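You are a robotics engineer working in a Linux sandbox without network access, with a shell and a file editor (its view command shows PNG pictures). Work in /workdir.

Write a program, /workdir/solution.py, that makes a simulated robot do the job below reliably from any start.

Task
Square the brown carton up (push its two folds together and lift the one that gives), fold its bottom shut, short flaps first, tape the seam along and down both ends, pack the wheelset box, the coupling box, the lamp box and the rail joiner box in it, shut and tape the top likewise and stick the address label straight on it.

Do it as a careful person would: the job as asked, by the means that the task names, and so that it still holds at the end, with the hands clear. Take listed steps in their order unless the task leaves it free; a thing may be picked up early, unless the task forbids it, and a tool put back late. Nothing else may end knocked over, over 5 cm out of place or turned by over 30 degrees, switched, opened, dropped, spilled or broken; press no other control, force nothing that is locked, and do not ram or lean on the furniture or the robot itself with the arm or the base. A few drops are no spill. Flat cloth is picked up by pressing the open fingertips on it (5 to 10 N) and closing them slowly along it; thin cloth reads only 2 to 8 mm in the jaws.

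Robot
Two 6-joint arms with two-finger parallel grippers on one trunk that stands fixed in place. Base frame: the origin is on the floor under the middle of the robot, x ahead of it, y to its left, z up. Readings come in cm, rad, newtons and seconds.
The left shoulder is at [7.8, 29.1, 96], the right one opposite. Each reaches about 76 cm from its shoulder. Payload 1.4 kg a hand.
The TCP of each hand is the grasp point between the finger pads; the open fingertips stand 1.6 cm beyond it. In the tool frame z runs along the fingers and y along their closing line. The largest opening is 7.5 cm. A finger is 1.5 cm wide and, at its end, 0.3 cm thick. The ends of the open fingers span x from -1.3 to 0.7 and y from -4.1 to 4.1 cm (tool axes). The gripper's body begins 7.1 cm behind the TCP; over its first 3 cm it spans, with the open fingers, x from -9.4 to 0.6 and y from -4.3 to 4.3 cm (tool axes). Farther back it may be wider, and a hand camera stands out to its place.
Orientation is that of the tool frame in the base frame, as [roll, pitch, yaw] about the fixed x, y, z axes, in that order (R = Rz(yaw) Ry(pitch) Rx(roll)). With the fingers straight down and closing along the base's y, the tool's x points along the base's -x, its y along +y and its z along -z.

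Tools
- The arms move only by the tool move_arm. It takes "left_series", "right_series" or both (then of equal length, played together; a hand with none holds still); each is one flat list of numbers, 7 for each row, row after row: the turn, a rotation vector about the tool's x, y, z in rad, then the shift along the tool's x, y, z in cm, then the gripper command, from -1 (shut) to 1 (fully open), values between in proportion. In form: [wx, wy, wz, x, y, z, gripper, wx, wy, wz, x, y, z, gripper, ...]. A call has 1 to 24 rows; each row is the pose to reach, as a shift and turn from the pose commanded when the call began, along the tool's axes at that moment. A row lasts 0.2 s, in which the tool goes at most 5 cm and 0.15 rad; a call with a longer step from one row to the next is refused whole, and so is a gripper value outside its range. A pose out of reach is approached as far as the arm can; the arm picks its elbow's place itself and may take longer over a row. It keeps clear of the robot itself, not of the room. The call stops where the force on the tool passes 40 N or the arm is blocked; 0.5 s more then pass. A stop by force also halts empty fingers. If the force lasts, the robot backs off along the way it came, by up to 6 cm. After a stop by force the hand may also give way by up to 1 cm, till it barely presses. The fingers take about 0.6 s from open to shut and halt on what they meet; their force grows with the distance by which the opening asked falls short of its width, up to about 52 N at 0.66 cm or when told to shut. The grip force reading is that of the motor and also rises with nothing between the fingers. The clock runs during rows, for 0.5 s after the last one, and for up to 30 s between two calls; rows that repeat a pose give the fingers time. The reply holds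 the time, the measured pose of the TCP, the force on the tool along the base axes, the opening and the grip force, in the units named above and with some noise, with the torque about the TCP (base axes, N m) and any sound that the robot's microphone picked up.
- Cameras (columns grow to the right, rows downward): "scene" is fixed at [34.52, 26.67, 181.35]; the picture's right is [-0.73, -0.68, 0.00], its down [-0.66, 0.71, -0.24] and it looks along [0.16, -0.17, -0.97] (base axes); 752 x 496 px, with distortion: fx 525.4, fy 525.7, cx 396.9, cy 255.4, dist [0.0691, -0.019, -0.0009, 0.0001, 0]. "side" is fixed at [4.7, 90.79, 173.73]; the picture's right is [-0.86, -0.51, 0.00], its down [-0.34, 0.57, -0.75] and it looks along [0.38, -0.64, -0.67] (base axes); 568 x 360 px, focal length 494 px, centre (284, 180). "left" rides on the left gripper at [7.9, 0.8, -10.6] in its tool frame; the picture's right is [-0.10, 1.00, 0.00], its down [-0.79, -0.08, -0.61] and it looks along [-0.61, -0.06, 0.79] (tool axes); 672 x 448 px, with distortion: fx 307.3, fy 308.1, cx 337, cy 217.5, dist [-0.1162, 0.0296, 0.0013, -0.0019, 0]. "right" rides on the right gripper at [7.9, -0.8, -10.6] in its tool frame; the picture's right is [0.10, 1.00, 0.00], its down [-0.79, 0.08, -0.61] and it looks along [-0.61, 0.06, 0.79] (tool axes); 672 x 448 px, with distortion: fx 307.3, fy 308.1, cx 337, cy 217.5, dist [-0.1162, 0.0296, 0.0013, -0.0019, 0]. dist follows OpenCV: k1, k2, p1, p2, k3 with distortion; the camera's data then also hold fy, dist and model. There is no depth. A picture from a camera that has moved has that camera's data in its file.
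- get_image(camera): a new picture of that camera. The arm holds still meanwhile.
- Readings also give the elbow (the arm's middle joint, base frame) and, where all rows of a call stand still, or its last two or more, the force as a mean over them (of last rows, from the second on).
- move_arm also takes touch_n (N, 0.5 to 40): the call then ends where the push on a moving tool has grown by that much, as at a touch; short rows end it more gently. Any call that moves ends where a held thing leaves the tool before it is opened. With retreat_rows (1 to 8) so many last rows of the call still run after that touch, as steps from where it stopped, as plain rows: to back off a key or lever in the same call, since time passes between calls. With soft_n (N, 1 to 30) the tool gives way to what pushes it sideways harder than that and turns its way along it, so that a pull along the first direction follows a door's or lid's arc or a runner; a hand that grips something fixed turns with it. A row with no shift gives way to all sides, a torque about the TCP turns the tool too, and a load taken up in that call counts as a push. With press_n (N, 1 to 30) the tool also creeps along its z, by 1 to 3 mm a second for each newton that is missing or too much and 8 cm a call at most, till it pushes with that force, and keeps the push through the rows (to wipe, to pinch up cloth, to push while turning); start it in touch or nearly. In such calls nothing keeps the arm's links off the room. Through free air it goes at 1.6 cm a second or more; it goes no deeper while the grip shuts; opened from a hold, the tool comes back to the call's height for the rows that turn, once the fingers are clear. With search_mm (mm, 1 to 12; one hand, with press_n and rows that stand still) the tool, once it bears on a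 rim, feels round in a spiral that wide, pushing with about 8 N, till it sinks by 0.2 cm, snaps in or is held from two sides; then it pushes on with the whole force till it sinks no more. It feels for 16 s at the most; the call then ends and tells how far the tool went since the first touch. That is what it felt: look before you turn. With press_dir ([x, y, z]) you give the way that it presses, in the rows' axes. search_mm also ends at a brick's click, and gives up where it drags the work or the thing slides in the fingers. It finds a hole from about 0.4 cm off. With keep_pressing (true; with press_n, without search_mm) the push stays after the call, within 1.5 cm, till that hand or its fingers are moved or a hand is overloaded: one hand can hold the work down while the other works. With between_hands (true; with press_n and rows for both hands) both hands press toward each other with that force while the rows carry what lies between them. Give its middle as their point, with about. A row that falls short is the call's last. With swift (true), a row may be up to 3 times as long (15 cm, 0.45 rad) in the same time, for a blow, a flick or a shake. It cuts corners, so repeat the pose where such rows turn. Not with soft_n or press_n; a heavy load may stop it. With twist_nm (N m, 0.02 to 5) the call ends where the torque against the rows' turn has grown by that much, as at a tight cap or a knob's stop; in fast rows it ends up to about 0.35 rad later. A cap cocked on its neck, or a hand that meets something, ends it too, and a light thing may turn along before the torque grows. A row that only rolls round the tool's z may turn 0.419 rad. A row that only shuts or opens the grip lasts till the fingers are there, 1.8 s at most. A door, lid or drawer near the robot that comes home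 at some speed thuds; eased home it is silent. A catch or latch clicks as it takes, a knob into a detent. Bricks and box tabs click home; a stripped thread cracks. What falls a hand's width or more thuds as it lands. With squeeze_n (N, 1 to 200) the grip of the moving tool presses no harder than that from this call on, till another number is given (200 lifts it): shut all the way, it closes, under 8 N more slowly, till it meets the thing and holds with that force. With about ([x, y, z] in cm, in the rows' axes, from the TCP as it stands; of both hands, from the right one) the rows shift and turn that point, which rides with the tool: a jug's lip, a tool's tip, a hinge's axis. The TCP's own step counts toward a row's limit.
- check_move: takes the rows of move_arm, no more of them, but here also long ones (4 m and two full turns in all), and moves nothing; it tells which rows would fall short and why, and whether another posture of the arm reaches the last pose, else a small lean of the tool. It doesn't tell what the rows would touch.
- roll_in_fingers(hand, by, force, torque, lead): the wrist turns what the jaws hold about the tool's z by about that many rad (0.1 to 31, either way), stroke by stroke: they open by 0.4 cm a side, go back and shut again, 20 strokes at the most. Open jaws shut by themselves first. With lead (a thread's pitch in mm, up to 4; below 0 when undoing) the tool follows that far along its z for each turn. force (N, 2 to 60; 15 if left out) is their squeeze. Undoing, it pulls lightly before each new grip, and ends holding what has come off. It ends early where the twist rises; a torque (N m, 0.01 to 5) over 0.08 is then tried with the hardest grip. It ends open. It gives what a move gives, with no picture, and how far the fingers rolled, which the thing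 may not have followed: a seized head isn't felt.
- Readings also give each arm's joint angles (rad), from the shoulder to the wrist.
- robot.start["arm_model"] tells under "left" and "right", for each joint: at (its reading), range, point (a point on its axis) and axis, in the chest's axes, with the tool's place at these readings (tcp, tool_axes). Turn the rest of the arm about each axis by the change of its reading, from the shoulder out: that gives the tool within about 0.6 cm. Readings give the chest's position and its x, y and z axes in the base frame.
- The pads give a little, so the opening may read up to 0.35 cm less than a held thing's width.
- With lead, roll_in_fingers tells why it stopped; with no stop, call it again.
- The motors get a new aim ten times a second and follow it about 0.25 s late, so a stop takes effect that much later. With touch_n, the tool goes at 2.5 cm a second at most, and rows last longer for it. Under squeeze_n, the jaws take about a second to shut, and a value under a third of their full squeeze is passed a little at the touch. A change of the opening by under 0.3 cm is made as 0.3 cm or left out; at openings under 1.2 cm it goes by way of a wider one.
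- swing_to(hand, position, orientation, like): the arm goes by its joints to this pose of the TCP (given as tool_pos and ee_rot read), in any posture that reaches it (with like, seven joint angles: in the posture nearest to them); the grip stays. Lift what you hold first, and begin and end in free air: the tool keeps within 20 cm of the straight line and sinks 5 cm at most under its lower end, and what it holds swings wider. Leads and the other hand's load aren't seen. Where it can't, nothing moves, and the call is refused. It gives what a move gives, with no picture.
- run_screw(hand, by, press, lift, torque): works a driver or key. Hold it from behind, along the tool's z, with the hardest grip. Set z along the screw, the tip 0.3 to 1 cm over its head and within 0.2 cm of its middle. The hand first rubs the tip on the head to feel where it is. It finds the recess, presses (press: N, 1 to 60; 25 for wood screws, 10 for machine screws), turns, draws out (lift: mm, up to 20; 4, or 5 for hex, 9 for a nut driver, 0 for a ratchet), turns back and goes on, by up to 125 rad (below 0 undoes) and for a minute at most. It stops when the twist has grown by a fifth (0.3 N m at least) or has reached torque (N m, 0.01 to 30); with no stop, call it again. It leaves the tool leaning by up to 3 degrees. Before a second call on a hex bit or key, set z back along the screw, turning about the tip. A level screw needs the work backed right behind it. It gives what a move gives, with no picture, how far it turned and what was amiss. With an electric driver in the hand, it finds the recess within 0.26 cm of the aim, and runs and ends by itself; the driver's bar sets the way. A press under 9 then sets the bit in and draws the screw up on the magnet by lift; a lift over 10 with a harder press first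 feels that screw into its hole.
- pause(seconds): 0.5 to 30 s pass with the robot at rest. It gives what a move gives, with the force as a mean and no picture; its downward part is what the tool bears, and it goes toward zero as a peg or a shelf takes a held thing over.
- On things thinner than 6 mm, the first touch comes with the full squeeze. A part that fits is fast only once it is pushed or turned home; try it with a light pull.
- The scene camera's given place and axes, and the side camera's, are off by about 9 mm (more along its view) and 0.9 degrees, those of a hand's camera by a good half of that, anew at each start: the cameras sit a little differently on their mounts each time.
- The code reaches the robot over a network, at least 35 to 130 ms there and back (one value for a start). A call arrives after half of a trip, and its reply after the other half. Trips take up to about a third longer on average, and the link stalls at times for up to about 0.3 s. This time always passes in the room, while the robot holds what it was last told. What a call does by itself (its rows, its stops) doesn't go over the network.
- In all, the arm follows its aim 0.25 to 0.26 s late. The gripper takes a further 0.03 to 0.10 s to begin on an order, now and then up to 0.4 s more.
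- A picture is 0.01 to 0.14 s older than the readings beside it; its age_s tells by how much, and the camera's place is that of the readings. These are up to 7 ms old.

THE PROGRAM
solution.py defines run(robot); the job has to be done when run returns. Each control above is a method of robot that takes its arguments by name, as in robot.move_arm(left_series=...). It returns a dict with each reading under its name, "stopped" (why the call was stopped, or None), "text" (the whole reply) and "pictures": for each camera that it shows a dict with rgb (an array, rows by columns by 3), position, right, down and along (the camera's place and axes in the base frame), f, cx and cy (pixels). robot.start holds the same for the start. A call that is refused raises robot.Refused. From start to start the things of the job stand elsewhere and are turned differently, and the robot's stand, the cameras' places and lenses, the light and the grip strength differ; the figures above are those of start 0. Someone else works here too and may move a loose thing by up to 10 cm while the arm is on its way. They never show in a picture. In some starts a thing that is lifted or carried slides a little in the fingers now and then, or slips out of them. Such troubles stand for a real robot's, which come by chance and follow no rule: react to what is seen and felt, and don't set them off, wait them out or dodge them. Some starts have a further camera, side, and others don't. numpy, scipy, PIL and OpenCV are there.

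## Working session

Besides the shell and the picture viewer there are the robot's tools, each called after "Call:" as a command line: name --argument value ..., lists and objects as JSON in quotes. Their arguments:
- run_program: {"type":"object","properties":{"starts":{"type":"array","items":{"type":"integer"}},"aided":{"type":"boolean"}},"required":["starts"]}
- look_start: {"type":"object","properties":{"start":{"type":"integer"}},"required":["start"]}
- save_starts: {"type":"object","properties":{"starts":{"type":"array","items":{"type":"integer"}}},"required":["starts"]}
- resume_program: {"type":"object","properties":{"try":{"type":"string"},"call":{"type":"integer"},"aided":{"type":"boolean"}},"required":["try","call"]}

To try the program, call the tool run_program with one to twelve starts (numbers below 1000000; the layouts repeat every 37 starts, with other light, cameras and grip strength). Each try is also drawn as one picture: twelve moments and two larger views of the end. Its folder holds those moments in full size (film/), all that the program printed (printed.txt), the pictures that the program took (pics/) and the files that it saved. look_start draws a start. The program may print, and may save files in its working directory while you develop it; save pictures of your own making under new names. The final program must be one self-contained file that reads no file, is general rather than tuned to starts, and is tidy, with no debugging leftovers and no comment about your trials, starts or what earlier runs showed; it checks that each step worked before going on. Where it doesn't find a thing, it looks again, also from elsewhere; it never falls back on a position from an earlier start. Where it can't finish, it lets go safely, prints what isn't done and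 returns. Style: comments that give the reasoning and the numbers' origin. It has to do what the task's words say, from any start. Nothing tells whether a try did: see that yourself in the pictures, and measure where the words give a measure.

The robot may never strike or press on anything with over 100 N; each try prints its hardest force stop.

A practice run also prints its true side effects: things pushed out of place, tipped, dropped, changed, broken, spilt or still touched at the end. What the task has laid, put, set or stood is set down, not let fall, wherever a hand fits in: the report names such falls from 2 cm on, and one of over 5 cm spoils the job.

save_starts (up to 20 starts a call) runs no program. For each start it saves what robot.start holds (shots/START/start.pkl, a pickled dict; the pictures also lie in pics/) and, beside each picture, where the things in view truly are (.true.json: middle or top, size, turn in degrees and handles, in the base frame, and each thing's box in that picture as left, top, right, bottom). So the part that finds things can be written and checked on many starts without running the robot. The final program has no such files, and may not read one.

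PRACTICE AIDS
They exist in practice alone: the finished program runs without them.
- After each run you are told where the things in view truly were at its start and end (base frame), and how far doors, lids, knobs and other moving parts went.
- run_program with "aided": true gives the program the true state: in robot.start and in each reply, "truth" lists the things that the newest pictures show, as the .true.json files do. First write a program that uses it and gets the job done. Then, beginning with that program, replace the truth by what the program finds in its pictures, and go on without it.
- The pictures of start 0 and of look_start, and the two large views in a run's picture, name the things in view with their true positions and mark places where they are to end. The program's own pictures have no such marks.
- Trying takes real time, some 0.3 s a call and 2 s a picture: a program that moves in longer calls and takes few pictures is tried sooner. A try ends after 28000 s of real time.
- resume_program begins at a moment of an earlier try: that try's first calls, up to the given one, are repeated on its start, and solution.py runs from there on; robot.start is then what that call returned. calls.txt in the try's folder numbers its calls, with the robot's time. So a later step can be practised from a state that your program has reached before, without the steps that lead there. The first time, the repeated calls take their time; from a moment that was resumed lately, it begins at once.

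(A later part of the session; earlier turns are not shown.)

```bash
cd /workdir; sed -n 900,1240p src/f_job.py
```

```text
        def ease_in(angle):
            # A free flap bends the wrist by 4 degrees; a jammed one pries the fingers apart.
            roll(angle)
            if length(rotvec(right.R.T @ right.goal.R)) > np.radians(7) or right.width > 0.42:
                rig.go(right, corner(place, tilt, begin), step=0.8)
                raise Snag("the flap is jammed")

        tilt = rig.choose(right, (78, 70, 62), lambda tilt: [
            corner(self.carton.place, tilt, a, out, gap=4.5) for a, out in ((0, 6), (45, 6), (80, 0))],
            without=("carton",))
        style = rig.choose(left, ((8, 8, 0.5), (16, 4, 0.5), (24, 0, 1.5)), lambda style: [
            bar(self.carton.place, style, back) for back in (0, 6, 14)], without=("carton",))
        first = side > 0

        def ready(place):
            goals = {right: corner(place, tilt, begin, out=6, gap=4.5)}
            return {left: bar(place, style, 12), **goals} if first else goals

        place = self.approach(ready)
        if first:
            rig.go(left, bar(place, style, 5))
            rig.go(left, bar(place, style)._replace(push=-4 * Z), step=0.7)
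        rig.go(right, corner(place, tilt, begin))
        self.grip_card(right)
        roll(begin)
        ease_in(16)
        ease_in(32)
        if first:
            rig.go(left, *[bar(place, style, back) for back in (2, 6, 14)])
        self.note_carton(self.carton._replace(**{name: 42}))
        roll(45, 58, 70, 82)
        rig.go(right, *[corner(place, tilt, a, force=force) for a, force in ((68, 3), (56, 1), (45, 0))], step=1.2)
        rig.grip(right, 2.5)
        rig.shift(right, place.R @ Y * -6)

    # -- Taping ---------------------------------------------------------------------------

    def tape(self):
        """One hand holds the gun, so the other can't both keep the two flaps down and stay
        out of its way. It keeps them down from the right while their left half is taped;
        then it only has to steady the carton for the whole strip."""
        if len(self.carton.taped) < len(STRETCHES):
            self.fold_long_flaps()
            self.take_gun()
            if min(self.carton.near, self.carton.far) < 80:
                self.tack()
            self.lay_strip()
            self.lay_gun_down()
        self.see_carton()

    def roller(self, y, z, lean, push=(0, 0)):
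        """The roller at y and z in the seam's plane. Lean is how far the gun's handle is
        ahead of it; the push is along y and z."""
        place = self.carton.place
        return Goal(place.at(0, y, z), place.R @ rx(-lean) @ aim(0, 90), place.R @ vec(0, *push))

    def stroke(self, *stations, step=0.5):
        """Rolls through the stations; gives how often tape was heard coming off the roll."""
        before = self.rig.heard["rip"]
        self.rig.go(self.left, *[self.roller(*station) for station in stations], step=step)
        return self.rig.heard["rip"] - before

    def note_tape(self, stretch, rips):
        """The roll is heard every 2 to 4 cm of tape that sticks."""
        if rips >= (4 if stretch == "seam" else 1):
            self.carton = self.carton._replace(taped={stretch, *self.carton.taped})

    def tail(self):
        """How low the roller goes on the end walls: on the second seam, not onto the first one's tape."""
        return 0.8 if self.carton.foot_shut else -0.2

    def tack(self):
        rig, left, right = self.rig, self.left, self.right
        top = SHUT + ROLLER_RADIUS

        def astride(place, tilt, angle, force=0, up=0):
            # Each finger's lower corner stays on its flap 5.6 cm from the crease.
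            R = place.R @ aim(90, tilt)
            x = MID_X - 5.6 * sin(angle) + CARD / 2 * cos(angle)
            z = LONG_HINGE + 5.6 * cos(angle) + CARD / 2 * sin(angle) + up
            return Goal(place.at(0, -5, z) - 0.7 * R[:, 0], R, -force * Z, min(2 * x, WIDE))

        tilt = rig.choose(right, (56, 64), lambda tilt: [
            astride(self.carton.place, tilt, a, up=up) for a, up in ((40, 4), (90, 0))], without=("carton",))
        place = self.approach(lambda place: {right: astride(place, tilt, 40, up=4)})
        rig.go(right, *[astride(place, tilt, a, force) for a, force in (
            (40, 0), (50, 3), (60, 7), (70, 10), (80, 12), (90, 14))], step=0.6)
        # Under this load the carton may sway on its open flaps, and the tape only takes
        # within 1.4 cm of the seam.
        self.note_carton(self.carton._replace(near=90, far=90, left=90, right=90).mended(self.look()))
        rig.travel({left: self.roller(3, top + 3.5, 38)})
        self.check_grip()
        top -= rig.feel({left: self.roller(2.5, top, 38, (0, -8))}, before=1.2, stride=0.5)
        rips = self.stroke((9.6, top, 38, (1, -8))) + self.down_left_end()
        rig.shift(right, NOTHING, 4 * Z - place.R @ Y * 3, step=1)
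        if rips < 3:
            raise Snag("the tape didn't take")

    def down_left_end(self):
        """Lifts off at the left edge (rolling over it, the roller would drop), starts again
        right under it, rolls down and leans the blade onto the wall to cut."""
        top = self.carton.place.local(self.left.p)[2]
        wall, high, low = END + ROLLER_RADIUS, top - 2, top - 5.8 + self.tail()
        self.stroke((10.4, top + 0.5, 45), (wall + 1.5, top + 0.4, 55), (wall + 1.8, high, 58), step=0.8)
        wall -= self.rig.feel({self.left: self.roller(wall, high, 58, (-6, 0))}, before=0.8)
        cuts = self.rig.heard["snap"]
        rips = self.stroke((wall, low, 58, (-6, -1)))
        for lean in (33, 22):
            self.stroke((wall + 0.2, low, lean, (-4, 0)))
            if self.rig.heard["snap"] > cuts:
                self.note_tape("left end", rips)
                break
        self.stroke((wall + 4, low + 1, 30), (wall + 8, top + 4, 20), step=2)
        if self.rig.heard["snap"] == cuts:
            raise Snag("the tape wasn't cut")
        return rips

    def lay_strip(self):
        rig, left, right = self.rig, self.left, self.right
        top, wall = SHUT + ROLLER_RADIUS, -END - ROLLER_RADIUS

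        def steady(place, azimuth, up=0, force=0):
            return Goal(place.at(5, -6, SHUT + 0.65 + up), place.R @ aim(azimuth, 75, -10), -force * Z, 0)

        azimuth = rig.choose(right, (117, 112, 107), lambda azimuth: [
            steady(self.carton.place, azimuth, up) for up in (0, 3)], without=("carton",))
        self.note_carton(self.carton.mended(self.look()))
        place = self.approach(lambda place: {right: steady(place, azimuth, 3)})
        rig.feel({right: steady(place, azimuth, force=13)})
        self.note_carton(self.carton.mended(self.look()))
        rig.travel({left: self.roller(wall - 2, top + 1, 15)})   # leaning, the roll clears the right arm
        self.stroke((wall - 2, 3, 12), (wall - 2.2, self.tail(), 0), step=1.5)
        self.check_grip()
        wall += rig.feel({left: self.roller(wall, self.tail(), 0, (6, 0))}, before=1.2, beyond=2.5, stride=0.6)
        self.note_tape("right end", self.stroke((wall, 4.2, 0, (6, 0))))
        # Still pushing, the roller climbs over the edge and springs onto the top.
        self.stroke((wall + 0.7, 5, 0, (4, 0)), (wall + 0.7, 5.8, 0, (4, 0)), (wall + 2.3, top + 0.2, 0, (2, 0)))
        seam = self.stroke((wall + 3.1, top, 3, (1, -4)), (wall + 4.1, top, 8, (1, -8)), (-4, top, 15, (1, -8)),
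                           (2, top, 25, (1, -8)))
        top = place.local(left.p)[2]
        self.note_tape("seam", seam + self.stroke((6, top, 30, (1, -8)), (9.6, top, 38, (1, -8))))
        self.down_left_end()
        rig.shift(right, NOTHING, 4 * Z, step=1)
        for stretch in STRETCHES:
            if stretch not in self.carton.taped:
                raise Snag(f"the tape didn't take on the {stretch}")

    # -- Packing --------------------------------------------------------------------------

    def pack(self, name):
        """Only the right arm reaches the board, and only the left one down into the carton:
        the box is handed over by way of the bench. The boxes go side by side on the floor,
        since a pile would be in the short flaps' way."""
        end, row = ((1, 1), (-1, 1), (1, -1), (-1, -1))[list(BOXES).index(name)]
        self.put_boxes_down()
        if name in self.lost:
            self.search(name)
        self.lost.add(name)
        if not self.is_packed(name):
            self.bring(self.packing_spot())
            if self.left_grasp(name, self.places[name], end)[1] < 0.4:
                self.hand_over(name, end)
            self.put_in(name, end, row)
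            self.search(name)
            self.see_carton()
            if not self.is_packed(name):
                raise Snag(f"the {name} is not in the carton")
        del self.rig.obstacles[name]

    def is_packed(self, name):
        return self.ground(self.places[name].p) == BENCH + 2 * CARD

    def from_above(self, name, place, end, lean, up=0, tilt=0):
        """The left hand on a box that lies along the x of place. Only leaning, with its
        camera raised toward the carton's end, does the hand fit between the flaps."""
        long, wide, high = self.sizes[name]
        return Goal(place.at(end * min(1.4, long / 2 - 1.6), 0, high - 1) + up * Z,
                    place.R @ rx(-tilt) @ ry(-end * lean) @ aim(0, 0, 90 + 90 * end), gap=wide + 2.6)

    def left_grasp(self, name, place, end):
        """How the left hand best takes a box, as a function of the height above it, and
        how easy that is."""
        def ease(grasp):
            return self.rig.ease(self.left, [grasp(0), grasp(4.5)], without=(name, "board"))

        grasps = [partial(self.from_above, name, place._replace(yaw=place.yaw + about), end, lean)
                  for lean in (PACKING_LEAN, 8) for about in (0, 180)]
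        grasp = max(grasps, key=lambda grasp: min(ease(grasp), 0.6))
        return grasp, ease(grasp)

    def right_grasp(self, name, place, style, up=0):
        """The right hand on a box from behind: tilt, turn against the box, place along it."""
        tilt, skew, x = style
        _, wide, high = self.sizes[name]
        return Goal(place.at(x, 0, high - 1.3) + up * Z, aim(place.yaw + skew, tilt),
                    gap=WIDE if skew else wide + 2.8)

    def grasp_box(self, hand, name, goal):
        rig, box = self.rig, self.places[name]
        rig.go(hand, goal, step=1.2)
        rig.grip(hand, 0, squeeze_n=18)
        if abs(hand.width - self.sizes[name][1]) > 0.6:
            rig.grip(hand, goal.gap)
            rig.shift(hand, 6 * Z)
            raise Snag(f"the fingers missed the {name}")
        del rig.obstacles[name]
        # Its refuge is over the bench to the left of the carton, where it hides nothing.
        hand.take(name, [(*(box.at(x, 0, 1.6) - goal.p) @ goal.R, 2) for x in (-2, 0, 2)],
                  Goal(vec(self.front + 8, self.carton.place.p[1] + 24 * hand.side, 92), aim(0, 15)))
        hand.source = goal._replace(gap=0), box
        rig.shift(hand, 4.5 * Z)

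    def set_box_down(self, hand, goal, place, play):
        name = hand.holds
        self.rig.feel({hand: goal._replace(push=-2 * Z, gap=0)}, before=0.8, stride=0.4)
        hand.let_go()
        self.note(name, place)
        self.rig.grip(hand, self.sizes[name][1] + play)

    def put_boxes_down(self):
        """Takes a box that a snag has left in a hand back to where it came from."""
        for hand in self.rig.hands:
            if hand.holds in BOXES:
                goal, place = hand.source
                self.rig.travel({hand: goal._replace(p=goal.p + 3.5 * Z)})
                self.set_box_down(hand, goal, place, 2)
                self.rig.shift(hand, 4.5 * Z)

    def hand_over(self, name, end):
        rig, right = self.rig, self.right
        long = self.sizes[name][0]
        spots = [Place(vec(self.front + x, max(self.board_edge + 5.5, y), BENCH), yaw)
                 for y in (3, 0, -3) for x in (5, 7, 3) for yaw in (40, 25, 55, 70)]
        spot = rig.choose(self.left, spots, lambda spot: [
            self.from_above(name, spot, end, PACKING_LEAN, up) for up in (0, 4.5)])

        def at_spot(style, up=0):
            tilt, _, x = style   # the fingers turn a box their way as they shut
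            return self.right_grasp(name, spot, (tilt, 0, x), up)

        def easiest(place):
            place = place._replace(yaw=fold_angle(place.yaw - 20, 180) + 20)
            styles = [(tilt, skew, x) for skew in (0, 15, -15, 28) for x in (0, 1.3 - long / 2)
                      for tilt in (20, 28, 35, 42, 48)]
            return place, rig.choose(right, styles, lambda style: [
                goal for up in (0, 4.5) for goal in (self.right_grasp(name, place, style, up), at_spot(style, up))],
                without=(name, "board"))

        box, style = easiest(self.reach_for(
            name, lambda place: {right: self.right_grasp(name, *easiest(place), 4.5)}, "right"))
        self.grasp_box(right, name, self.right_grasp(name, box, style))
        rig.travel({right: at_spot(style, 3.5)._replace(gap=0)})
        self.set_box_down(right, at_spot(style), spot, 2)
        rig.shift(right, 4.5 * Z)
        self.search(name)

    def put_in(self, name, end, row):
        rig, hand = self.rig, self.left
        box = self.reach_for(name, lambda place: {hand: self.left_grasp(name, place, end)[0](4.5)}, "left")
        self.grasp_box(hand, name, self.left_grasp(name, box, end)[0](0))
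        offset = min(1.4, self.sizes[name][0] / 2 - 1.6)

        def slot(place, x):
            return Place(place.at(x, end * (6.2 - offset), 2 * CARD - SHUT), place.yaw + 90)

        # High up, the wrist has to tilt forward. The tips go out to their row once the hand's
        # body is between the walls; there, only these tilts keep both it and the motor on the
        # back of the wrist off the flaps.
        x, tilt = (3.1, 17) if row > 0 else (-2.2, 1)
        stations = (1.5, 18, 18), (1.3, 11, 12), (0.8, 6, 6), (x, 3, tilt), (x, 0.1 + 0.03 * tilt, tilt)

        def way_in(place):
            return [self.from_above(name, slot(place, x), end, PACKING_LEAN, up, tilt)._replace(gap=None)
                    for x, up, tilt in stations]

        place = self.approach(lambda place: {hand: way_in(place)[0]})
        *way, floor = way_in(place)
        self.way_out, self.places[name] = way[::-1], slot(place, x)
        rig.go(hand, *way[1:], step=1.2)
        self.set_box_down(hand, floor, slot(place, x), 1.2)
        rig.go(hand, *self.way_out, step=2)
        self.way_out = []

    # -- The label ------------------------------------------------------------------------

    def stick_label(self):
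        """The right hand draws the label off its feeder and holds it over the near flap. It
        would stay on that hand's finger, so the left one presses it on before it is let go."""
        rig, left, right = self.rig, self.left, self.right
        held = 1.6 - LABEL[0] / 2   # the fingertips reach 1.6 cm over its end

        def at_end(label, tilt, back=0, up=0, gap=None):
            return Goal(label.at(held - back, 0, up), aim(label.yaw, tilt, -90), gap=gap)

        tilt = rig.choose(right, (78, 72, 66, 60), lambda tilt: [
            at_end(self.places["label"], tilt, back, gap=3) for back in (0, 4)], without=("label",))
        label = self.reach_for("label", lambda label: {right: at_end(label, tilt, 4, gap=3)}, "scene")
        rig.go(right, at_end(label, tilt), step=1)
        rig.grip(right, 0, squeeze_n=200)
        rig.go(right, at_end(label, tilt, 3.5, 0.5), at_end(label, tilt, 4, 7), step=0.8)
        right.take("label", [(x, -z * 0.3, z, 1) for x in (-3.5, 3.5) for z in (0, 5, 9.5)], right.goal)

        def target(place):
            return Place(place.at(-2.9, 0, SHUT), place.yaw + 90)

        goal = target(self.approach(lambda place: {right: at_end(target(place), 76, up=5)}))
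        rig.go(right, at_end(goal, 76, up=1), step=0.8)
        pose = self.carton.place.R @ aim(-20, 25)

        def dab(along, across, force=0, up=0):
            return Goal(goal.at(along, across, up + 0.3), pose, -force * Z, 0)

        rig.travel({left: dab(4, 0, up=3)})
        rig.feel({left: dab(4, 0, 8)})
        bare = self.left.goal.p[2] - dab(0, 0).p[2]
        rig.grip(right, 1)
        right.let_go()
        rig.go(right, at_end(goal, 76, 4, 0.9), at_end(goal, 76, 9, 4), step=0.6)
        rig.shift(left, NOTHING, 2 * Z)
        self.rest(right)
        for along in (4.4, 2.2, 0, -2.2, -4.4):
            rig.go(left, *[dab(along, across, force, bare + up) for across in (0, -2.5, 2.5)
                           for force, up in ((0, 1.5), (0, 0), (8, 0), (0, 0), (0, 1.5))], step=1)
        rig.shift(left, 4 * Z)
        self.rest()


def run(robot):
    job = Job(robot)
    steps = job.steps()
    for done, (_, step) in enumerate(steps):
        try:
            job.attempt(step)
        except Snag as snag:
            job.give_up()
            print(f"Stopped, since {snag}. Not done: {'; '.join(name for name, _ in steps[done:])}.")
            return
    print("The carton is packed, taped and labelled.")
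```

```bash
cd /workdir; cat src/a_base.py src/c_rig.py
```

```text
"""Makes up the brown carton, packs the four boxes in it, tapes it and labels it.

Lengths are in cm, forces in N and angles in degrees unless they are joint angles (rad).
"""
import copy
import re
from collections import Counter, namedtuple
from functools import partial
from itertools import permutations, product

import cv2
import numpy as np
from scipy.spatial.transform import Rotation

X, Y, Z = np.eye(3)
LEVEL = np.eye(3)

# ---------------------------------------------------------------------------------------
# The things of the job, as measured on the bench
# ---------------------------------------------------------------------------------------

BENCH = 80.0                  # height of the bench top

# The carton's own axes: x across it, y along the seam, z toward the open end.
HALF_X, HALF_Y = 7.25, 10.5   # half the inside; the walls' creases lie on their inner faces
CARD = 0.35                   # thickness of the card
MID_X, MID_Y = HALF_X + CARD / 2, HALF_Y + CARD / 2   # the flaps hinge in the card's middle
END = HALF_Y + CARD           # from the middle to the outside of an end wall
LONG_HINGE = 4.6              # from the middle of the walls to the long flaps' creases
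SHORT_HINGE = 4.25            # the short flaps' creases lie one card lower
FLAP = 7.25                   # from crease to free edge
SHUT = LONG_HINGE + CARD / 2  # from the middle to the outside of a shut end
OPEN = LONG_HINGE + FLAP      # from the middle to the edges of an open end
TAPE = 4.8                    # width of the tape

BOXES = {                     # in the order of packing: colour, then length, width, height
    "wheelset box": ("blue", (7.0, 4.0, 3.4)),
    "coupling box": ("red", (6.2, 4.2, 2.4)),
    "lamp box": ("green", (7.2, 3.6, 2.8)),
    "rail joiner box": ("yellow", (5.2, 3.6, 2.6)),
}
BOARD = (42.0, 19.0, 1.4)     # carries the boxes and the label feeder
LABEL = (11.4, 7.6)
LABEL_Z = 88.9                # it lies on top of its feeder...
OVERHANG = 2.4                # ...and one end stands out by this much


class Snag(Exception):
    """A step did not go as it should."""


# ---------------------------------------------------------------------------------------
# Small geometry
# ---------------------------------------------------------------------------------------

def vec(*values):
    return np.array(values, float)


def turn(rotvec):
    return Rotation.from_rotvec(rotvec).as_matrix()


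def rotvec(R):
    return Rotation.from_matrix(R).as_rotvec()


def rx(angle):
    return turn(X * np.radians(angle))


def ry(angle):
    return turn(Y * np.radians(angle))


def rz(angle):
    return turn(Z * np.radians(angle))


def sin(angle):
    return np.sin(np.radians(angle))


def cos(angle):
    return np.cos(np.radians(angle))


def length(v):
    return np.linalg.norm(v, axis=-1)


def bearing(v):
    return np.degrees(np.arctan2(v[1], v[0]))


def fold_angle(angle, period=360):
    """The same direction, within half a period of zero."""
    return (angle + period / 2) % period - period / 2


def blend(R0, R1, share):
    return R0 @ turn(rotvec(R0.T @ R1) * np.clip(share, 0, 1))


def aim(azimuth, tilt, roll=0):
    """Fingers tilted from straight down toward an azimuth. Unrolled, the camera is below."""
    return rz(azimuth) @ ry(-tilt) @ rz(roll) @ np.diag([-1.0, 1.0, -1.0])


class Place(namedtuple("Place", "p yaw")):
    """Where a thing stands and how it is turned about the vertical."""

    @property
    def R(self):
        return rz(self.yaw)

    def at(self, x, y, z):
        return self.p + self.R @ vec(x, y, z)

    def local(self, point):
        return (point - self.p) @ self.R

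    def differs(self, other, distance, angle):
        return length(self.p - other.p) > distance or abs(self.yaw - other.yaw) > angle


Block = namedtuple("Block", "p R half")   # a cuboid: middle, axes, half its size


def block(place, middle, size):
    return Block(place.at(*middle), place.R, vec(*size) / 2)


def in_blocks(points, blocks):
    """The points in the axes of each block, as (..., block, 3), and the blocks' half sizes."""
    middles, axes, halves = (np.array(part) for part in zip(*blocks))
    return np.einsum("...bi,bij->...bj", points[..., None, :] - middles, axes), halves


def distances(points, blocks):
    """From each point to each block; below zero inside."""
    local, halves = in_blocks(points, blocks)
    beyond = np.abs(local) - halves
    return length(np.maximum(beyond, 0)) + np.minimum(beyond.max(-1), 0)


# ---------------------------------------------------------------------------------------
# Moving the hands
# ---------------------------------------------------------------------------------------

WIDE = 7.5          # the largest opening
NOTHING = vec(0, 0, 0)

# A waypoint: where the hand's working point is to be, the tool's axes, the force that the
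# point is to exert there, and the opening (None leaves it as it is).
Goal = namedtuple("Goal", "p R push gap", defaults=(NOTHING, None))


class Hand:
    def __init__(self, name, side):
        self.name, self.side = name, side
        self.arm = Arm(side)      # as it truly is, once it has been calibrated
        self.nominal = Arm(side)  # as the robot takes it to be
        self.gap = WIDE           # the opening last asked for
        self.point = NOTHING      # the working point, in the tool's axes from the fingertips
        self.source = None        # where it took a box from
        self.take(None, (), None)

    def take(self, name, cargo, refuge, weight=(NOTHING, NOTHING)):
        """Cargo is the thing as balls; the refuge a goal where it is out of the way."""
        self.holds, self.cargo, self.refuge, self.weight = name, cargo, refuge, weight

    def let_go(self):
        self.take(None, (), None)
        self.work_with(NOTHING)

    def read(self, reply):
        R = Rotation.from_euler("xyz", reply[self.name + "_ee_rot"]).as_matrix()
        self.reading = vec(*reply[self.name + "_tool_pos"]) + TIP * R[:, 2], R
        self.joints = self.nominal.inverse(*self.reading)[0]
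        self.tip, self.R = self.arm.forward(self.joints)[:2]
        self.width = reply[self.name + "_gripper_width"]

    def correct(self, errors):
        self.arm = Arm(self.side, errors)
        self.tip, self.R = self.arm.forward(self.joints)[:2]
        self.goal = Goal(self.p, self.R)

    @property
    def p(self):
        """Where the working point is, by the readings."""
        return self.tip + self.R @ self.point

    def restart(self):
        """The robot takes the measured pose as its new command after a stop."""
        self.command = self.reading
        self.goal = Goal(self.p, self.R)

    def recover_command(self):
        """A hand that was bearing on something springs away after a stop, so its reading
        was not its command. In free air the two agree, but for some millimetres."""
        p, R = self.command_for(Goal(self.p, self.R))
        if length(p - self.command[0]) > 0.6 or length(rotvec(R.T @ self.command[1])) > 0.035:
            self.command, self.goal = (p, R), Goal(self.p, self.R)

    def joints_for(self, goal):
        return self.arm.inverse(goal.p - goal.R @ self.point, goal.R)

    def work_with(self, point):
        self.goal = self.goal._replace(p=self.goal.p + self.goal.R @ (point - self.point))
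        self.point = point

    def command_for(self, goal):
        joints, room = self.joints_for(goal)
        if room < -0.15:
            raise Snag(f"the {self.name} hand can't reach {goal.p.round()}")
        return self.nominal.forward(self.arm.brace(joints, [self.weight, (self.point, -goal.push)]))[:2]

    def bulk(self, joints, gap=None):
        return self.arm.bulk(joints, self.gap if gap is None else gap, self.cargo)

    def eases(self, goals, blocks, cargo=()):
        """For a table of goals: 1 where the arm has 8 degrees of room in its joints and 1.5 cm
        of air; less as it gets tight, below 0 where it doesn't work."""
        joints, room = self.joints_for(goals)
        ease = np.minimum(np.degrees(room) / 8, 1)
        for some in np.array_split(np.flatnonzero(ease > -1), len(ease) // 500 + 1):
            middles, radii = self.arm.bulk(joints[some], goals.gap, cargo)
            ease[some] = np.minimum(ease[some], (distances(middles, blocks) - radii[:, None]).min((1, 2)) / 1.5)
        return ease

    def covers(self):
        """Blocks that stand for this arm where it may hide something from a camera."""
        links = self.arm.forward(self.joints)[2]
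        upper = np.linspace(self.arm.turret, links[0], 5)
        parts = [((-4.4, 0, -11), (5.5, 5.5, 3)), ((-4.4, 0, -18), (3.6, 3.6, 4)),
                 ((5.5, 0, -13.2), (5.2, 2, 2))]
        for y in (-self.width / 2 - 0.5, self.width / 2 + 0.5):
            parts += [((-1.5, y, -1.5), (2.5, 0.7, 1.7)), ((-3.5, y, -5.5), (4.5, 1.5, 2.5))]
        return ([Block(self.tip + self.R @ middle, self.R, vec(*half)) for middle, half in parts]
                + [Block(p, LEVEL, vec(3.8, 3.8, 3.8)) for p in (*links, *upper)])


class Rig:
    """The two arms, and what they have to keep clear of."""

    def __init__(self, robot):
        self.robot = robot
        self.left, self.right = self.hands = Hand("left", 1), Hand("right", -1)
        self.obstacles = {}
        self.heard = Counter()
        self.read(robot.start)
        for hand in self.hands:
            hand.restart()

    def read(self, reply):
        for hand in self.hands:
            hand.read(reply)
        for sounds in re.findall(r"heard: (.*)", reply["text"]):
            self.heard.update(re.findall(r"\w+", sounds))

    def other(self, hand):
        return self.right if hand is self.left else self.left

    def blocks(self, without=()):
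        return [b for name, group in self.obstacles.items() if name not in without for b in group]

    def pause(self, seconds):
        self.read(self.robot.pause(seconds=seconds))

    def send(self, goals, **options):
        """Plays one row for each goal."""
        rows = {hand: [] for hand in goals}
        last = {hand: hand.command for hand in goals}
        for step in zip(*goals.values()):
            ahead = {hand: hand.command_for(goal) for hand, goal in zip(goals, step)}
            # Bracing can lengthen a row beyond the 5 cm and 0.15 rad allowed.
            parts = max(int(max(length(ahead[h][0] - last[h][0]) / 4.6,
                                length(rotvec(last[h][1].T @ ahead[h][1])) / 0.145)) + 1 for h in goals)
            for hand, goal in zip(goals, step):
                (p0, R0), (p1, R1) = last[hand], ahead[hand]
                rows[hand] += [(p0 + (p1 - p0) * share, blend(R0, R1, share), goal)
                               for share in np.arange(1, parts + 1) / parts]
            last = ahead
        for first in range(0, len(next(iter(rows.values()))), 24):
            series = {}
            for hand in goals:
                p0, R0 = hand.command
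                series[hand.name + "_series"] = [
                    float(number) for p, R, goal in rows[hand][first:first + 24]
                    for number in (*rotvec(R0.T @ R), *((p - TIP * R[:, 2] - p0) @ R0 + TIP * Z),
                                   np.clip(2 * goal.gap / WIDE - 1, -1, 1))]
            reply = self.robot.move_arm(**series, **options)
            self.read(reply)
            for hand in goals:
                p, R, hand.goal = rows[hand][first:first + 24][-1]
                hand.command, hand.gap = (p, R), hand.goal.gap
            if reply["stopped"]:
                for hand in self.hands:
                    hand.restart()
                raise Snag("a move was stopped: " + reply["stopped"][:60])
            short = [hand for hand in goals if re.search(
                rf"^{hand.name}.*(out of reach|would meet)", reply["text"], re.MULTILINE)]
            for hand in short:
                hand.restart()
            if short:
                raise Snag(f"the {short[0].name} hand fell short of its pose")

    def move(self, paths, step=1.5, **options):
        """Takes the hands together through their goals, along straight lines of step cm a row."""
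        goals = {hand: [hand.goal._replace(gap=hand.gap)] for hand in paths}
        for targets in zip(*paths.values()):
            starts = [goals[hand][-1] for hand in paths]
            # The force changes by 3 N a row at the most, so that it doesn't come as a blow.
            count = max(int(max(length(b.p - a.p) / step, length(b.push - a.push) / 3,
                                length(rotvec(a.R.T @ b.R)) / min(0.08 * step, 0.13))) + 1
                        for a, b in zip(starts, targets))
            for hand, a, b in zip(paths, starts, targets):
                gap = a.gap if b.gap is None else b.gap
                goals[hand] += [Goal(a.p + (b.p - a.p) * share, blend(a.R, b.R, share),
                                     a.push + (b.push - a.push) * share, a.gap + (gap - a.gap) * share)
                                for share in np.arange(1, count + 1) / count]
        self.send({hand: rows[1:] for hand, rows in goals.items()}, **options)

    def go(self, hand, *goals, **options):
        self.move({hand: goals}, **options)

    def shift(self, hand, *offsets, **options):
        """Moves the hand by these offsets from its last goal, and lets its push go."""
        p, R = hand.goal[:2]
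        self.go(hand, *[Goal(p + offset, R) for offset in offsets], **options)

    def grip(self, hand, gap, **options):
        self.send({hand: [hand.goal._replace(gap=gap)] * 3}, **options)

    def settle(self, hand, goal, within=0.1):
        """Goes to a goal in free air and takes out what the joints' friction leaves over."""
        self.go(hand, goal, step=1)
        for _ in range(2):
            if length(goal.p - hand.p) > within:
                self.go(hand, goal._replace(p=hand.goal.p + 0.8 * (goal.p - hand.p)))

    def feel(self, goals, before=1.0, beyond=2.0, stride=0.4):
        """Edges the hands along their pushes till they meet something near their goals, and
        leaves them bearing on it. Gives how much farther off it was, averaged over the hands.

        The force reading is swamped by friction, but a hand that stops following is plain.
        """
        ways = {hand: goal.push / length(goal.push) for hand, goal in goals.items()}

        def at(depth):
            return {hand: [goal._replace(p=goal.p + ways[hand] * depth, push=NOTHING)]
                    for hand, goal in goals.items()}

        def reached():
            return np.mean([(hand.p - goal.p) @ ways[hand] for hand, goal in goals.items()])

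        # The run-up turns the joints' friction the way it will act from here on.
        self.move({hand: far + at(-before)[hand] for hand, far in at(-before - 1).items()}, step=0.8)
        last = reached()
        lag = np.clip(-before - last, 0, 0.4)
        for depth in np.arange(stride - before, beyond, stride):
            self.move(at(depth))
            if reached() - last < 0.45 * stride:
                offset = reached() + lag
                self.move({hand: [goal._replace(p=goal.p + ways[hand] * offset)]
                           for hand, goal in goals.items()})
                return offset
            last = reached()
        raise Snag("nothing was felt where it should be")

    def travel(self, goals):
        """Takes the hands to their goals, one after the other, clear of everything known."""
        # 2.5 cm cover the arm's errors and cut corners with ease, 1.2 cm will just do.
        for margin, order in product((2.5, 1.2), permutations(goals)):
            routes = self.routes({hand: goals[hand] for hand in order}, margin)
            if routes:
                for hand, rows in routes.items():
                    self.send({hand: rows})
                return
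        raise Snag("there is no free way for the " + " and ".join(h.name for h in goals) + " hand")

    def routes(self, goals, margin):
        postures = {hand: hand.joints for hand in self.hands}
        routes = {}
        for hand, goal in goals.items():
            gap = hand.gap if goal.gap is None else goal.gap
            end, room = hand.joints_for(goal)
            if room < -0.04:
                raise Snag(f"the {hand.name} hand can't reach {goal.p.round()}")
            other = self.other(hand).bulk(postures[self.other(hand)])
            # The robot itself stops an arm that comes within 1 cm of the other one.
            route = air_between(hand.arm.bulk(end, gap), other) > 1 and find_route(
                postures[hand], end, partial(hand.bulk, gap=max(gap, hand.width)), self.blocks(), other, margin)
            if not route:
                return None
            postures[hand] = end
            # Rows as long as a row may be, evenly spaced along the route.
            joints = np.vstack([np.linspace(a, b, 40) for a, b in zip(route, route[1:])])
            tips, axes, _ = hand.arm.forward(joints)
            turns = length(rotvec(np.swapaxes(axes[:-1], 1, 2) @ axes[1:]))
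            way = np.cumsum([0, *np.maximum(length(np.diff(tips, axis=0)) / 4, turns / 0.13) + 1e-9])
            marks = np.linspace(0, way[-1], int(way[-1]) + 2)[1:]
            tips, axes, _ = hand.arm.forward(np.column_stack([np.interp(marks, way, q) for q in joints.T]))
            routes[hand] = [Goal(tip + R @ hand.point, R, NOTHING, gap) for tip, R in zip(tips, axes)]
        return routes

    def ease(self, hand, goals, without=()):
        """How easy the hardest of these goals is. The bench is left to the goals themselves."""
        table = Goal(np.array([g.p for g in goals]), np.array([g.R for g in goals]),
                     gap=hand.gap if goals[0].gap is None else goals[0].gap)
        return hand.eases(table, self.blocks(("bench", *without)), hand.cargo).min()

    def choose(self, hand, styles, goals_of, without=()):
        """The first style of doing something that is easy for the arm, or else the easiest."""
        best = None, -np.inf
        for style in styles:
            ease = self.ease(hand, goals_of(style), without)
            if ease == 1:
                return style
            best = max(best, (style, ease), key=lambda pair: pair[1])
        return best[0]
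```

```bash
cd /workdir; cat src/b_arm.py src/e_gun.py
```

```text
# ---------------------------------------------------------------------------------------
# The arm: joints, give, bulk and routes. A hand's pose is that of its fingertips.
# ---------------------------------------------------------------------------------------

TIP = 1.6   # from the TCP to the fingertips

# From robot.start["arm_model"]: a turret, three joints in its plane, a sideways joint, a roll.
TURRET = vec(6, 30, 96)
SHOULDER_OFFSET, UPPER_ARM, ELBOW_OFFSET, FOREARM, WRIST_LINK = 2.0, 26.4, 6.0, 24.5, 7.4
WRIST_TO_TIP = vec(4.4, 0, 16.63 + TIP)
LOWEST = vec(-2.583, -1.536, 0.035, -1.536, 0.035, -2.059)
HIGHEST = vec(3.019, 2.059, 3.054, 1.536, 3.107, 2.059)
HOME = vec(0, 0.473, 1.62, 1.052, 1.571, 0)
# N cm per rad, from how far each joint reads off its command under a known push.
STIFFNESS = vec(25000, 25000, 25000, 1150, 1150, 1100)
# About how many cm the hand moves for a rad of each joint.
LEVERS = vec(45, 45, 35, 24, 18, 10)
LINK_RADIUS = 4.2


class Arm:
    """Side is +1 for left. The errors are each joint's true angle when it reads nought, and
    then how far the TCP is from its reading at the home posture, which is next to nothing."""

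    def __init__(self, side, errors=np.zeros(9)):
        self.side, self.zero, self.turret = side, errors[:6], TURRET * (1, side, 1)
        tips, axes, _ = self.forward(np.array([HOME - self.zero, HOME]))
        read, true = tips - TIP * axes[..., 2]
        self.turret = self.turret + read - true + errors[6:]

    def forward(self, joints):
        """Fingertips, tool axes and points along the forearm and wrist."""
        q = np.moveaxis(joints + self.zero, -1, 0)[..., None]
        out = X * np.cos(q[0]) - Y * np.sin(q[0])
        sideways = X * np.sin(q[0]) + Y * np.cos(q[0])

        def link(from_upright):
            return out * np.sin(from_upright) + Z * np.cos(from_upright)

        forearm, last = q[1] + q[2], q[1] + q[2] + q[3]
        elbow = (self.turret + SHOULDER_OFFSET * out + UPPER_ARM * link(q[1])
                 + ELBOW_OFFSET * link(forearm - np.pi / 2))
        bend = elbow + FOREARM * link(forearm)
        wrist = bend + WRIST_LINK * link(last)
        z = link(last) * np.sin(q[4]) - sideways * np.cos(q[4])
        unrolled = link(last + np.pi / 2)
        x = unrolled * np.cos(q[5]) - np.cross(z, unrolled) * np.sin(q[5])
        R = np.stack([x, np.cross(z, x), z], -1)
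        # The last two points stand for the motor that sticks out on the back of the wrist.
        links = [elbow + (bend - elbow) * share for share in (0, 0.25, 0.5, 0.75, 1)]
        links += [wrist, wrist - 5.5 * unrolled, (bend + wrist) / 2 - 5 * unrolled]
        return wrist + R @ WRIST_TO_TIP, R, np.stack(links, -2)

    def inverse(self, tip, R):
        """Joint angles for a pose, and how many rad of room are left (below zero: out of reach)."""
        x, z = R[..., 0], R[..., 2]
        wrist = tip - R @ WRIST_TO_TIP - self.turret
        azimuth = np.arctan2(wrist[..., 1], wrist[..., 0])
        c, s = np.cos(azimuth), np.sin(azimuth)
        last = np.arctan2(z[..., 0] * c + z[..., 1] * s, z[..., 2])
        sideways = np.arccos(np.clip(z[..., 0] * s - z[..., 1] * c, -1, 1))
        out = np.hypot(wrist[..., 0], wrist[..., 1]) - SHOULDER_OFFSET - WRIST_LINK * np.sin(last)
        up = wrist[..., 2] - WRIST_LINK * np.cos(last)
        span, lower = np.hypot(out, up), np.hypot(ELBOW_OFFSET, FOREARM)
        bend = np.arccos(np.clip((span**2 - UPPER_ARM**2 - lower**2) / (2 * UPPER_ARM * lower), -1, 1))
        shoulder = np.arctan2(out, up) - np.arctan2(lower * np.sin(bend), UPPER_ARM + lower * np.cos(bend))
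        elbow = bend + np.arctan2(ELBOW_OFFSET, FOREARM)
        unrolled = np.stack([np.cos(last) * c, np.cos(last) * s, -np.sin(last)], -1)
        roll = np.arctan2((np.cross(x, unrolled) * z).sum(-1), (x * unrolled).sum(-1))
        pitch = fold_angle(last - shoulder - elbow, 2 * np.pi)
        joints = np.stack([-azimuth, shoulder, elbow, pitch, sideways, roll], -1) - self.zero
        room = np.minimum(joints - LOWEST, HIGHEST - joints).min(-1)
        # The arm is stretched at 51.6 cm; the last centimetre is of no use.
        return joints, np.minimum(room, (50.5 - span) * 0.08)

    def brace(self, joints, loads):
        """The angles to command so that the soft joints, bent by the loads, come to the
        given ones. A load is a point in the tool's axes and the force that acts on it."""
        tips, axes, _ = self.forward(np.vstack([joints, joints + 1e-4 * np.eye(6)]))
        work = sum((tips + axes @ point) @ force for point, force in loads)
        return joints - (work[1:] - work[0]) / 1e-4 / STIFFNESS

    def carry(self, view, joints, mount):
        """A view of the hand's camera, put where this arm and the error of its mount have it."""
        (read_tip, read_R, _), (tip, R, _) = Arm(self.side).forward(joints), self.forward(joints)
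        eye = tip + R @ ((view.eye - read_tip) @ read_R + mount[:3])
        return view.moved(np.append(eye - view.eye, rotvec(R @ turn(mount[3:]) @ read_R.T)))

    def bulk(self, joints, gap, cargo=()):
        """The arm as balls: their middles and radii. Cargo is rows of x, y, z, radius."""
        tip, R, links = self.forward(joints)
        balls = np.vstack([np.pad(hand_points(gap), ((0, 0), (0, 1))), np.reshape(cargo, (-1, 4))])
        middles = tip[..., None, :] + np.einsum("...ij,kj->...ki", R, balls[:, :3])
        return (np.concatenate([middles, links], -2),
                np.append(balls[:, 3], [LINK_RADIUS] * links.shape[-2]))


def hand_points(gap):
    """Points on the outside of a hand that is open by gap, in its axes."""
    points = []
    for back in (0, 1.5, 3, 5, 7, 8.6):
        # A finger is a plate: one edge straight, one slanted, thicker toward its root.
        thick, slanted = 0.3 + 0.22 * back, -1.3 - 0.94 * back
        for x, y in ((0.7, thick), ((0.7 + slanted) / 2, thick), (slanted, 0.3 * thick)):
            points += [(x, gap / 2 + y, -back), (x, -gap / 2 - y, -back)]
    points += [(x, y, z) for x in (0.6, -4.4, -9.4) for y in (-4.3, 0, 4.3) for z in (-8.7, -11.7)]
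    points += [(x, y, z) for x in (7, 10.5) for y in (-2.3, 2.3) for z in (-11.3, -15)]   # camera
    points += [(3, 0, -13), (5, 0, -13)]                                                  # its stalk
    points += [(-4.4 + 3.3 * cos(a), 3.3 * sin(a), z) for a in range(0, 360, 60)          # motor
               for z in (-15, -19, -22)]
    return np.array(points)


def air_between(balls, others):
    """The least gap between two lots of balls; the first may be given for many postures."""
    (middles, radii), (other_middles, other_radii) = balls, others
    return (length(middles[..., None, :] - other_middles) - radii[:, None] - other_radii).min((-2, -1))


def find_route(start, goal, shape, blocks, other, margin):
    """Joint postures from start to goal that keep shape(joints) a margin from the blocks and
    the other arm's balls, or None. Two trees of free moves grow till they meet."""
    def clearances(joints):
        middles, radii = shape(joints)
        to_blocks = (distances(middles, blocks) - radii[:, None]).min(1)
        return np.column_stack([to_blocks, air_between((middles, radii), other) - 1.5]), middles

    end_gaps, end_middles = clearances(np.array([start, goal]))

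    def walk(a, b):
        """The free part of the move from a to b, and whether that is all of it."""
        count = int(np.abs((b - a) * LEVERS).sum() / 2) + 1
        joints = a + (b - a) * np.arange(1, count + 1)[:, None] / count
        gaps, middles = clearances(joints)
        # Near an end that is closer to something than the margin, the need starts from
        # what that end has and grows with the distance from it.
        away = length(middles[:, None] - end_middles).max(-1)
        free = (gaps >= np.minimum(margin, (end_gaps - 0.25 + margin * away[..., None] / 12).min(1))).all(1)
        return joints[:count if free.all() else free.argmin()], free.all()

    def grow(tree, target):
        branch = min(tree, key=lambda b: np.abs((b[-1] - target) * LEVERS).sum())
        joints, arrived = walk(branch[-1], target)
        if len(joints):
            branch = branch + [joints[-1]]
            tree.append(branch)
        return branch, arrived

    if walk(start, goal)[1]:
        return [start, goal]
    chance = np.random.default_rng(0)
    # Stay in front of the trunk, with the elbow up.
    low = np.maximum(LOWEST + 0.06, (-1.3, -0.8, 0, -2, 0, -3))
    high = np.minimum(HIGHEST - 0.06, (1.3, 1.5, 2.6, 2, 4, 3))
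    trees = [[start]], [[goal]]
    for attempt in range(400):
        mine, theirs = trees[attempt % 2], trees[1 - attempt % 2]
        stride = chance.normal(size=6) * chance.choice([3, 8]) / LEVERS
        near, _ = grow(mine, np.clip(mine[chance.integers(len(mine))][-1] + stride, low, high))
        far, met = grow(theirs, near[-1])
        if met:
            break
    else:
        return None
    route = (near + far[-2::-1])[::-1 if attempt % 2 else 1]
    for _ in range(40):   # cut the detours
        i, j = sorted(chance.integers(len(route) - 1, size=2))
        a, b = (route[k] + (route[k + 1] - route[k]) * chance.random() for k in (i, j))
        if i < j and walk(a, b)[1]:
            route = route[:i + 1] + [a, b] + route[j + 1:]
    return route


# ---------------------------------------------------------------------------------------
# The tape gun. Its axes start on the bench under the middle of its handle as it lies on
# its side plate: x toward its nose, z toward the open side of the roll.
# ---------------------------------------------------------------------------------------

HANDLE = vec(0, 0, 2.9)         # its middle
HUB = vec(13, 2.45, 2.9)        # the middle of the roll
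ROLLER = vec(23.5, -3.3, 3.15)  # the middle of the tape on the roller
ROLL_RADIUS, ROLLER_RADIUS = 5.5, 1.25
GUN_MIDDLE, GUN_WEIGHT = vec(11.5, 0, 2.4), 4.3   # its centre of mass, from the torque on the wrist
GUN_BALLS = np.array([(x, 0, 2.9, 2) for x in (-5, -1, 3)]
                     + [(13 + 4 * cos(a), 2.45 + 4 * sin(a), z, 1.6) for a in range(0, 360, 45) for z in (1.5, 4.3)]
                     + [(x, y, z, 1.4) for x, y in ((23.5, -3.3), (21, -1), (19, -2.5)) for z in (1.4, 4.4)])
GUN_CORNERS = np.array(list(product((-6.5, 6.5), (-1.1, 1.1), (1.2, 4.6)))
                       + [(x + radius * cos(a), y + radius * sin(a), z) for a in range(0, 360, 30) for z in (0, 5.5)
                          for (x, y, _), radius in ((HUB, ROLL_RADIUS), (ROLLER, ROLLER_RADIUS))])


class Pose(namedtuple("Pose", "p R")):
    """Origin and axes of a thing in any attitude; or of many, along the leading axes."""

    def at(self, *points):
        """Where a point of the thing is, or a table of them."""
        points = np.squeeze(points)
        return points @ np.swapaxes(self.R, -1, -2) + (self.p if points.ndim == 1 else self.p[..., None, :])

    def then(self, inner):
        """The pose that inner is in this one's axes."""
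        return Pose(self.p + (self.R @ inner.p[..., None])[..., 0], self.R @ inner.R)

    def inverse(self):
        back = np.swapaxes(self.R, -1, -2)
        return Pose(-(back @ self.p[..., None])[..., 0], back)

    def pick(self, which):
        return Pose(self.p[which], self.R[which])


def on_bench(gun):
    """The same poses, raised or lowered till the gun touches the bench."""
    return gun._replace(p=gun.p + (BENCH - gun.at(GUN_CORNERS)[..., 2].min(-1))[..., None] * Z)


def gun_blocks(gun):
    """Handle, plate, the roll as three blocks, and the nose."""
    parts = ((HANDLE, (13, 2.2, 3.4)), ((10, 1, 0.6), (10, 5.4, 1.2)), (HUB, (11, 4.6, 5.6)), (HUB, (4.6, 11, 5.6)),
             (HUB, (8.6, 8.6, 5.6)), ((21.3, -1.3, 2.9), (7, 6.6, 5.6)))
    return [Block(gun.at(middle), gun.R, vec(*size) / 2) for middle, size in parts]


def gun_grips():
    """The hand's poses in the gun's axes: from all round, across the handle either way, or
    across the roll."""
    grips = []
    for middle, closing, depth in ((HANDLE + 3.5 * X, Y, 1.6), (HANDLE + 3.5 * X, Z, 1.3), (HANDLE, Y, 1.6),
                                   (HANDLE, Z, 1.3), (HUB, Z, -2.5)):
        for angle, y in product(np.radians(range(0, 360, 15)), (closing, -closing)):
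            z = turn(closing * angle) @ X
            grips.append((middle + depth * z, np.column_stack([np.cross(y, z), y, z])))
    return Pose(*map(np.array, zip(*grips)))


def gun_shape():
    """The gun on its side."""
    shape = Shape()
    shape.cuboid(HANDLE, (13, 2.2, 3.4))
    shape.paint("red", np.linspace(-6, 6, 12), (-0.4, 0.4), 4.6)
    hub = HUB + 2.6 * Z
    shape.ring(hub, ROLL_RADIUS)
    shape.ring(hub, 3.8)
    shape.paint("red", hub[0] + vec(-2, 0, 2), hub[1] + vec(-2, 0, 2), hub[2])
    shape.ring(vec(*ROLLER[:2], 5.5), ROLLER_RADIUS)
    return shape


def gun_offset(view, gun):
    """For the camera of the hand that holds it: how far the gun is from this pose, in its
    axes, and the score. The rims of the roll lie right before that camera."""
    shape, view = Shape(), copy.copy(view)
    for radius in (3.75, ROLL_RADIUS):
        shape.ring(HUB + 2.6 * Z, radius)
    view.eye, view.axes, view.covers = gun.inverse().at(view.eye), view.axes @ gun.R, []
    places = np.array(list(product(both_ways(3, 0.07), both_ways(0.25, 0.1), both_ways(1.8, 0.07), [0])))
    scores = view.match(shape, places)
    return places[scores.argmax(), :3], scores.max()


def gun_skin():
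    """Patches all round the gun, by colour: their middles, and normals as long as their areas."""
    spokes = [vec(cos(a), sin(a), 0) for a in range(0, 360, 24)]

    def on_faces(radius, area):   # the plate hides all but the top of the back one
        return [(HUB + radius * spoke + 2.5 * side, area * side) for spoke in spokes for side in (Z, -Z)
                if side[2] > 0 or radius * spoke[1] > 1.5]

    red = [(HANDLE + X * x + side * (half * normal + across), 1.6 * side * normal)
           for normal, half, acrosses in ((Y, 1.1, (-1.2 * Z, 0, 1.2 * Z)), (Z, 1.7, (-0.7 * Y, 0.7 * Y)))
           for across in acrosses for side in (-1, 1) for x in np.linspace(-6, 6, 9)]
    red += [(HANDLE + (-6.5, y, z), -1.8 * X) for y in (-0.6, 0.6) for z in (-1, 1)]
    tape = [(HUB + ROLL_RADIUS * spoke + Z * z, 5 * spoke) for spoke in spokes for z in (-1.3, 1.6)]
    tape += [(vec(17.8 + 4.6 * share, 5.2 - 9 * share, z), side * vec(6, 3, 0))
             for share in (0.4, 0.65, 0.9) for z in (1.8, 4.4) for side in (-1, 1)]
    plate = [(vec(x, y, 0), -5 * Z) for x in np.arange(6, 21, 2.3) for y in (-1.3, 0.8, 2.9) if x + y < 18.5]
    return {"red": np.array(red + on_faces(1.8, 1.4) + on_faces(3.3, 1.6)),
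            "tape": np.array(tape + on_faces(4.3, 1.5) + on_faces(5.1, 1.8)), "steel": np.array(plate)}


GUN_SKIN = gun_skin()


def gun_evidence(views, guns):
    """For each pose, the area (sq. cm) over which the views show the gun's colours, less
    that over which they don't. Only red is rare enough on the bench to count in full."""
    total = 0
    for (name, patches), weight in zip(GUN_SKIN.items(), (1, 0.5, 0.25)):
        points, normals = guns.at(patches[:, 0]), patches[:, 1] @ np.swapaxes(guns.R, -1, -2)
        for view in views:
            rays = view.eye - points
            facing = np.maximum((normals * rays).sum(-1), 0) / length(rays)
            total = total + weight * (sample(view.odds(name)[None], view.pixels(points), 0) * facing).sum(-1)
    return total


def fit_gun(views, guns, freedom, hold=lambda guns: guns):
    """Lets each of the poses climb by random steps, and gives the best and its evidence.
    Freedom is the first steps' size along and about the gun's axes; hold keeps the poses
    to what is possible."""
    chance, each = np.random.default_rng(0), np.arange(len(guns.p))
    for size in np.geomspace(1, 0.05, 24):
        steps = chance.normal(size=(len(each), 30, 6)) * freedom * size
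        steps[:, 0] = 0
        turns = turn(steps[..., 3:].reshape(-1, 3)).reshape(-1, 30, 3, 3)
        tries = hold(guns.pick((each, None)).then(Pose(steps[..., :3] + GUN_MIDDLE - turns @ GUN_MIDDLE, turns)))
        evidence = gun_evidence(views, tries)
        guns = tries.pick((each, evidence.argmax(1)))
    return guns.pick(evidence.max(1).argmax()), evidence.max()


def find_gun(views):
    """The gun in any attitude on the bench. Its handle is tried behind the red pixels."""
    chance, leads = np.random.default_rng(0), []
    for view in views:
        rays = view.rays(np.argwhere(view.odds("red") > 0.2)[:, ::-1])
        spots = view.eye + rays * (BENCH + 3 - view.eye[2]) / rays[:, 2:]
        rays = rays[(rays[:, 2] < 0) & (np.abs(spots[:, :2] - (55, 35)) < (33, 50)).all(1)]
        for _ in range(10 if len(rays) else 0):
            guns = on_bench(Pose(np.zeros((2000, 3)), Rotation.from_quat(chance.normal(size=(2000, 4))).as_matrix()))
            handles, some = guns.at(HANDLE), chance.choice(rays, 2000)
            guns = guns._replace(p=guns.p - handles + view.eye + some * (handles[:, 2:] - view.eye[2]) / some[:, 2:])
            leads += [guns.pick(k) for k in np.argsort(gun_evidence(views, guns))[-3:]]
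    if not leads:
        return None, 0
    return fit_gun(views, Pose(*map(np.array, zip(*leads))), (2, 2, 2, 0.4, 0.2, 0.2), on_bench)
```

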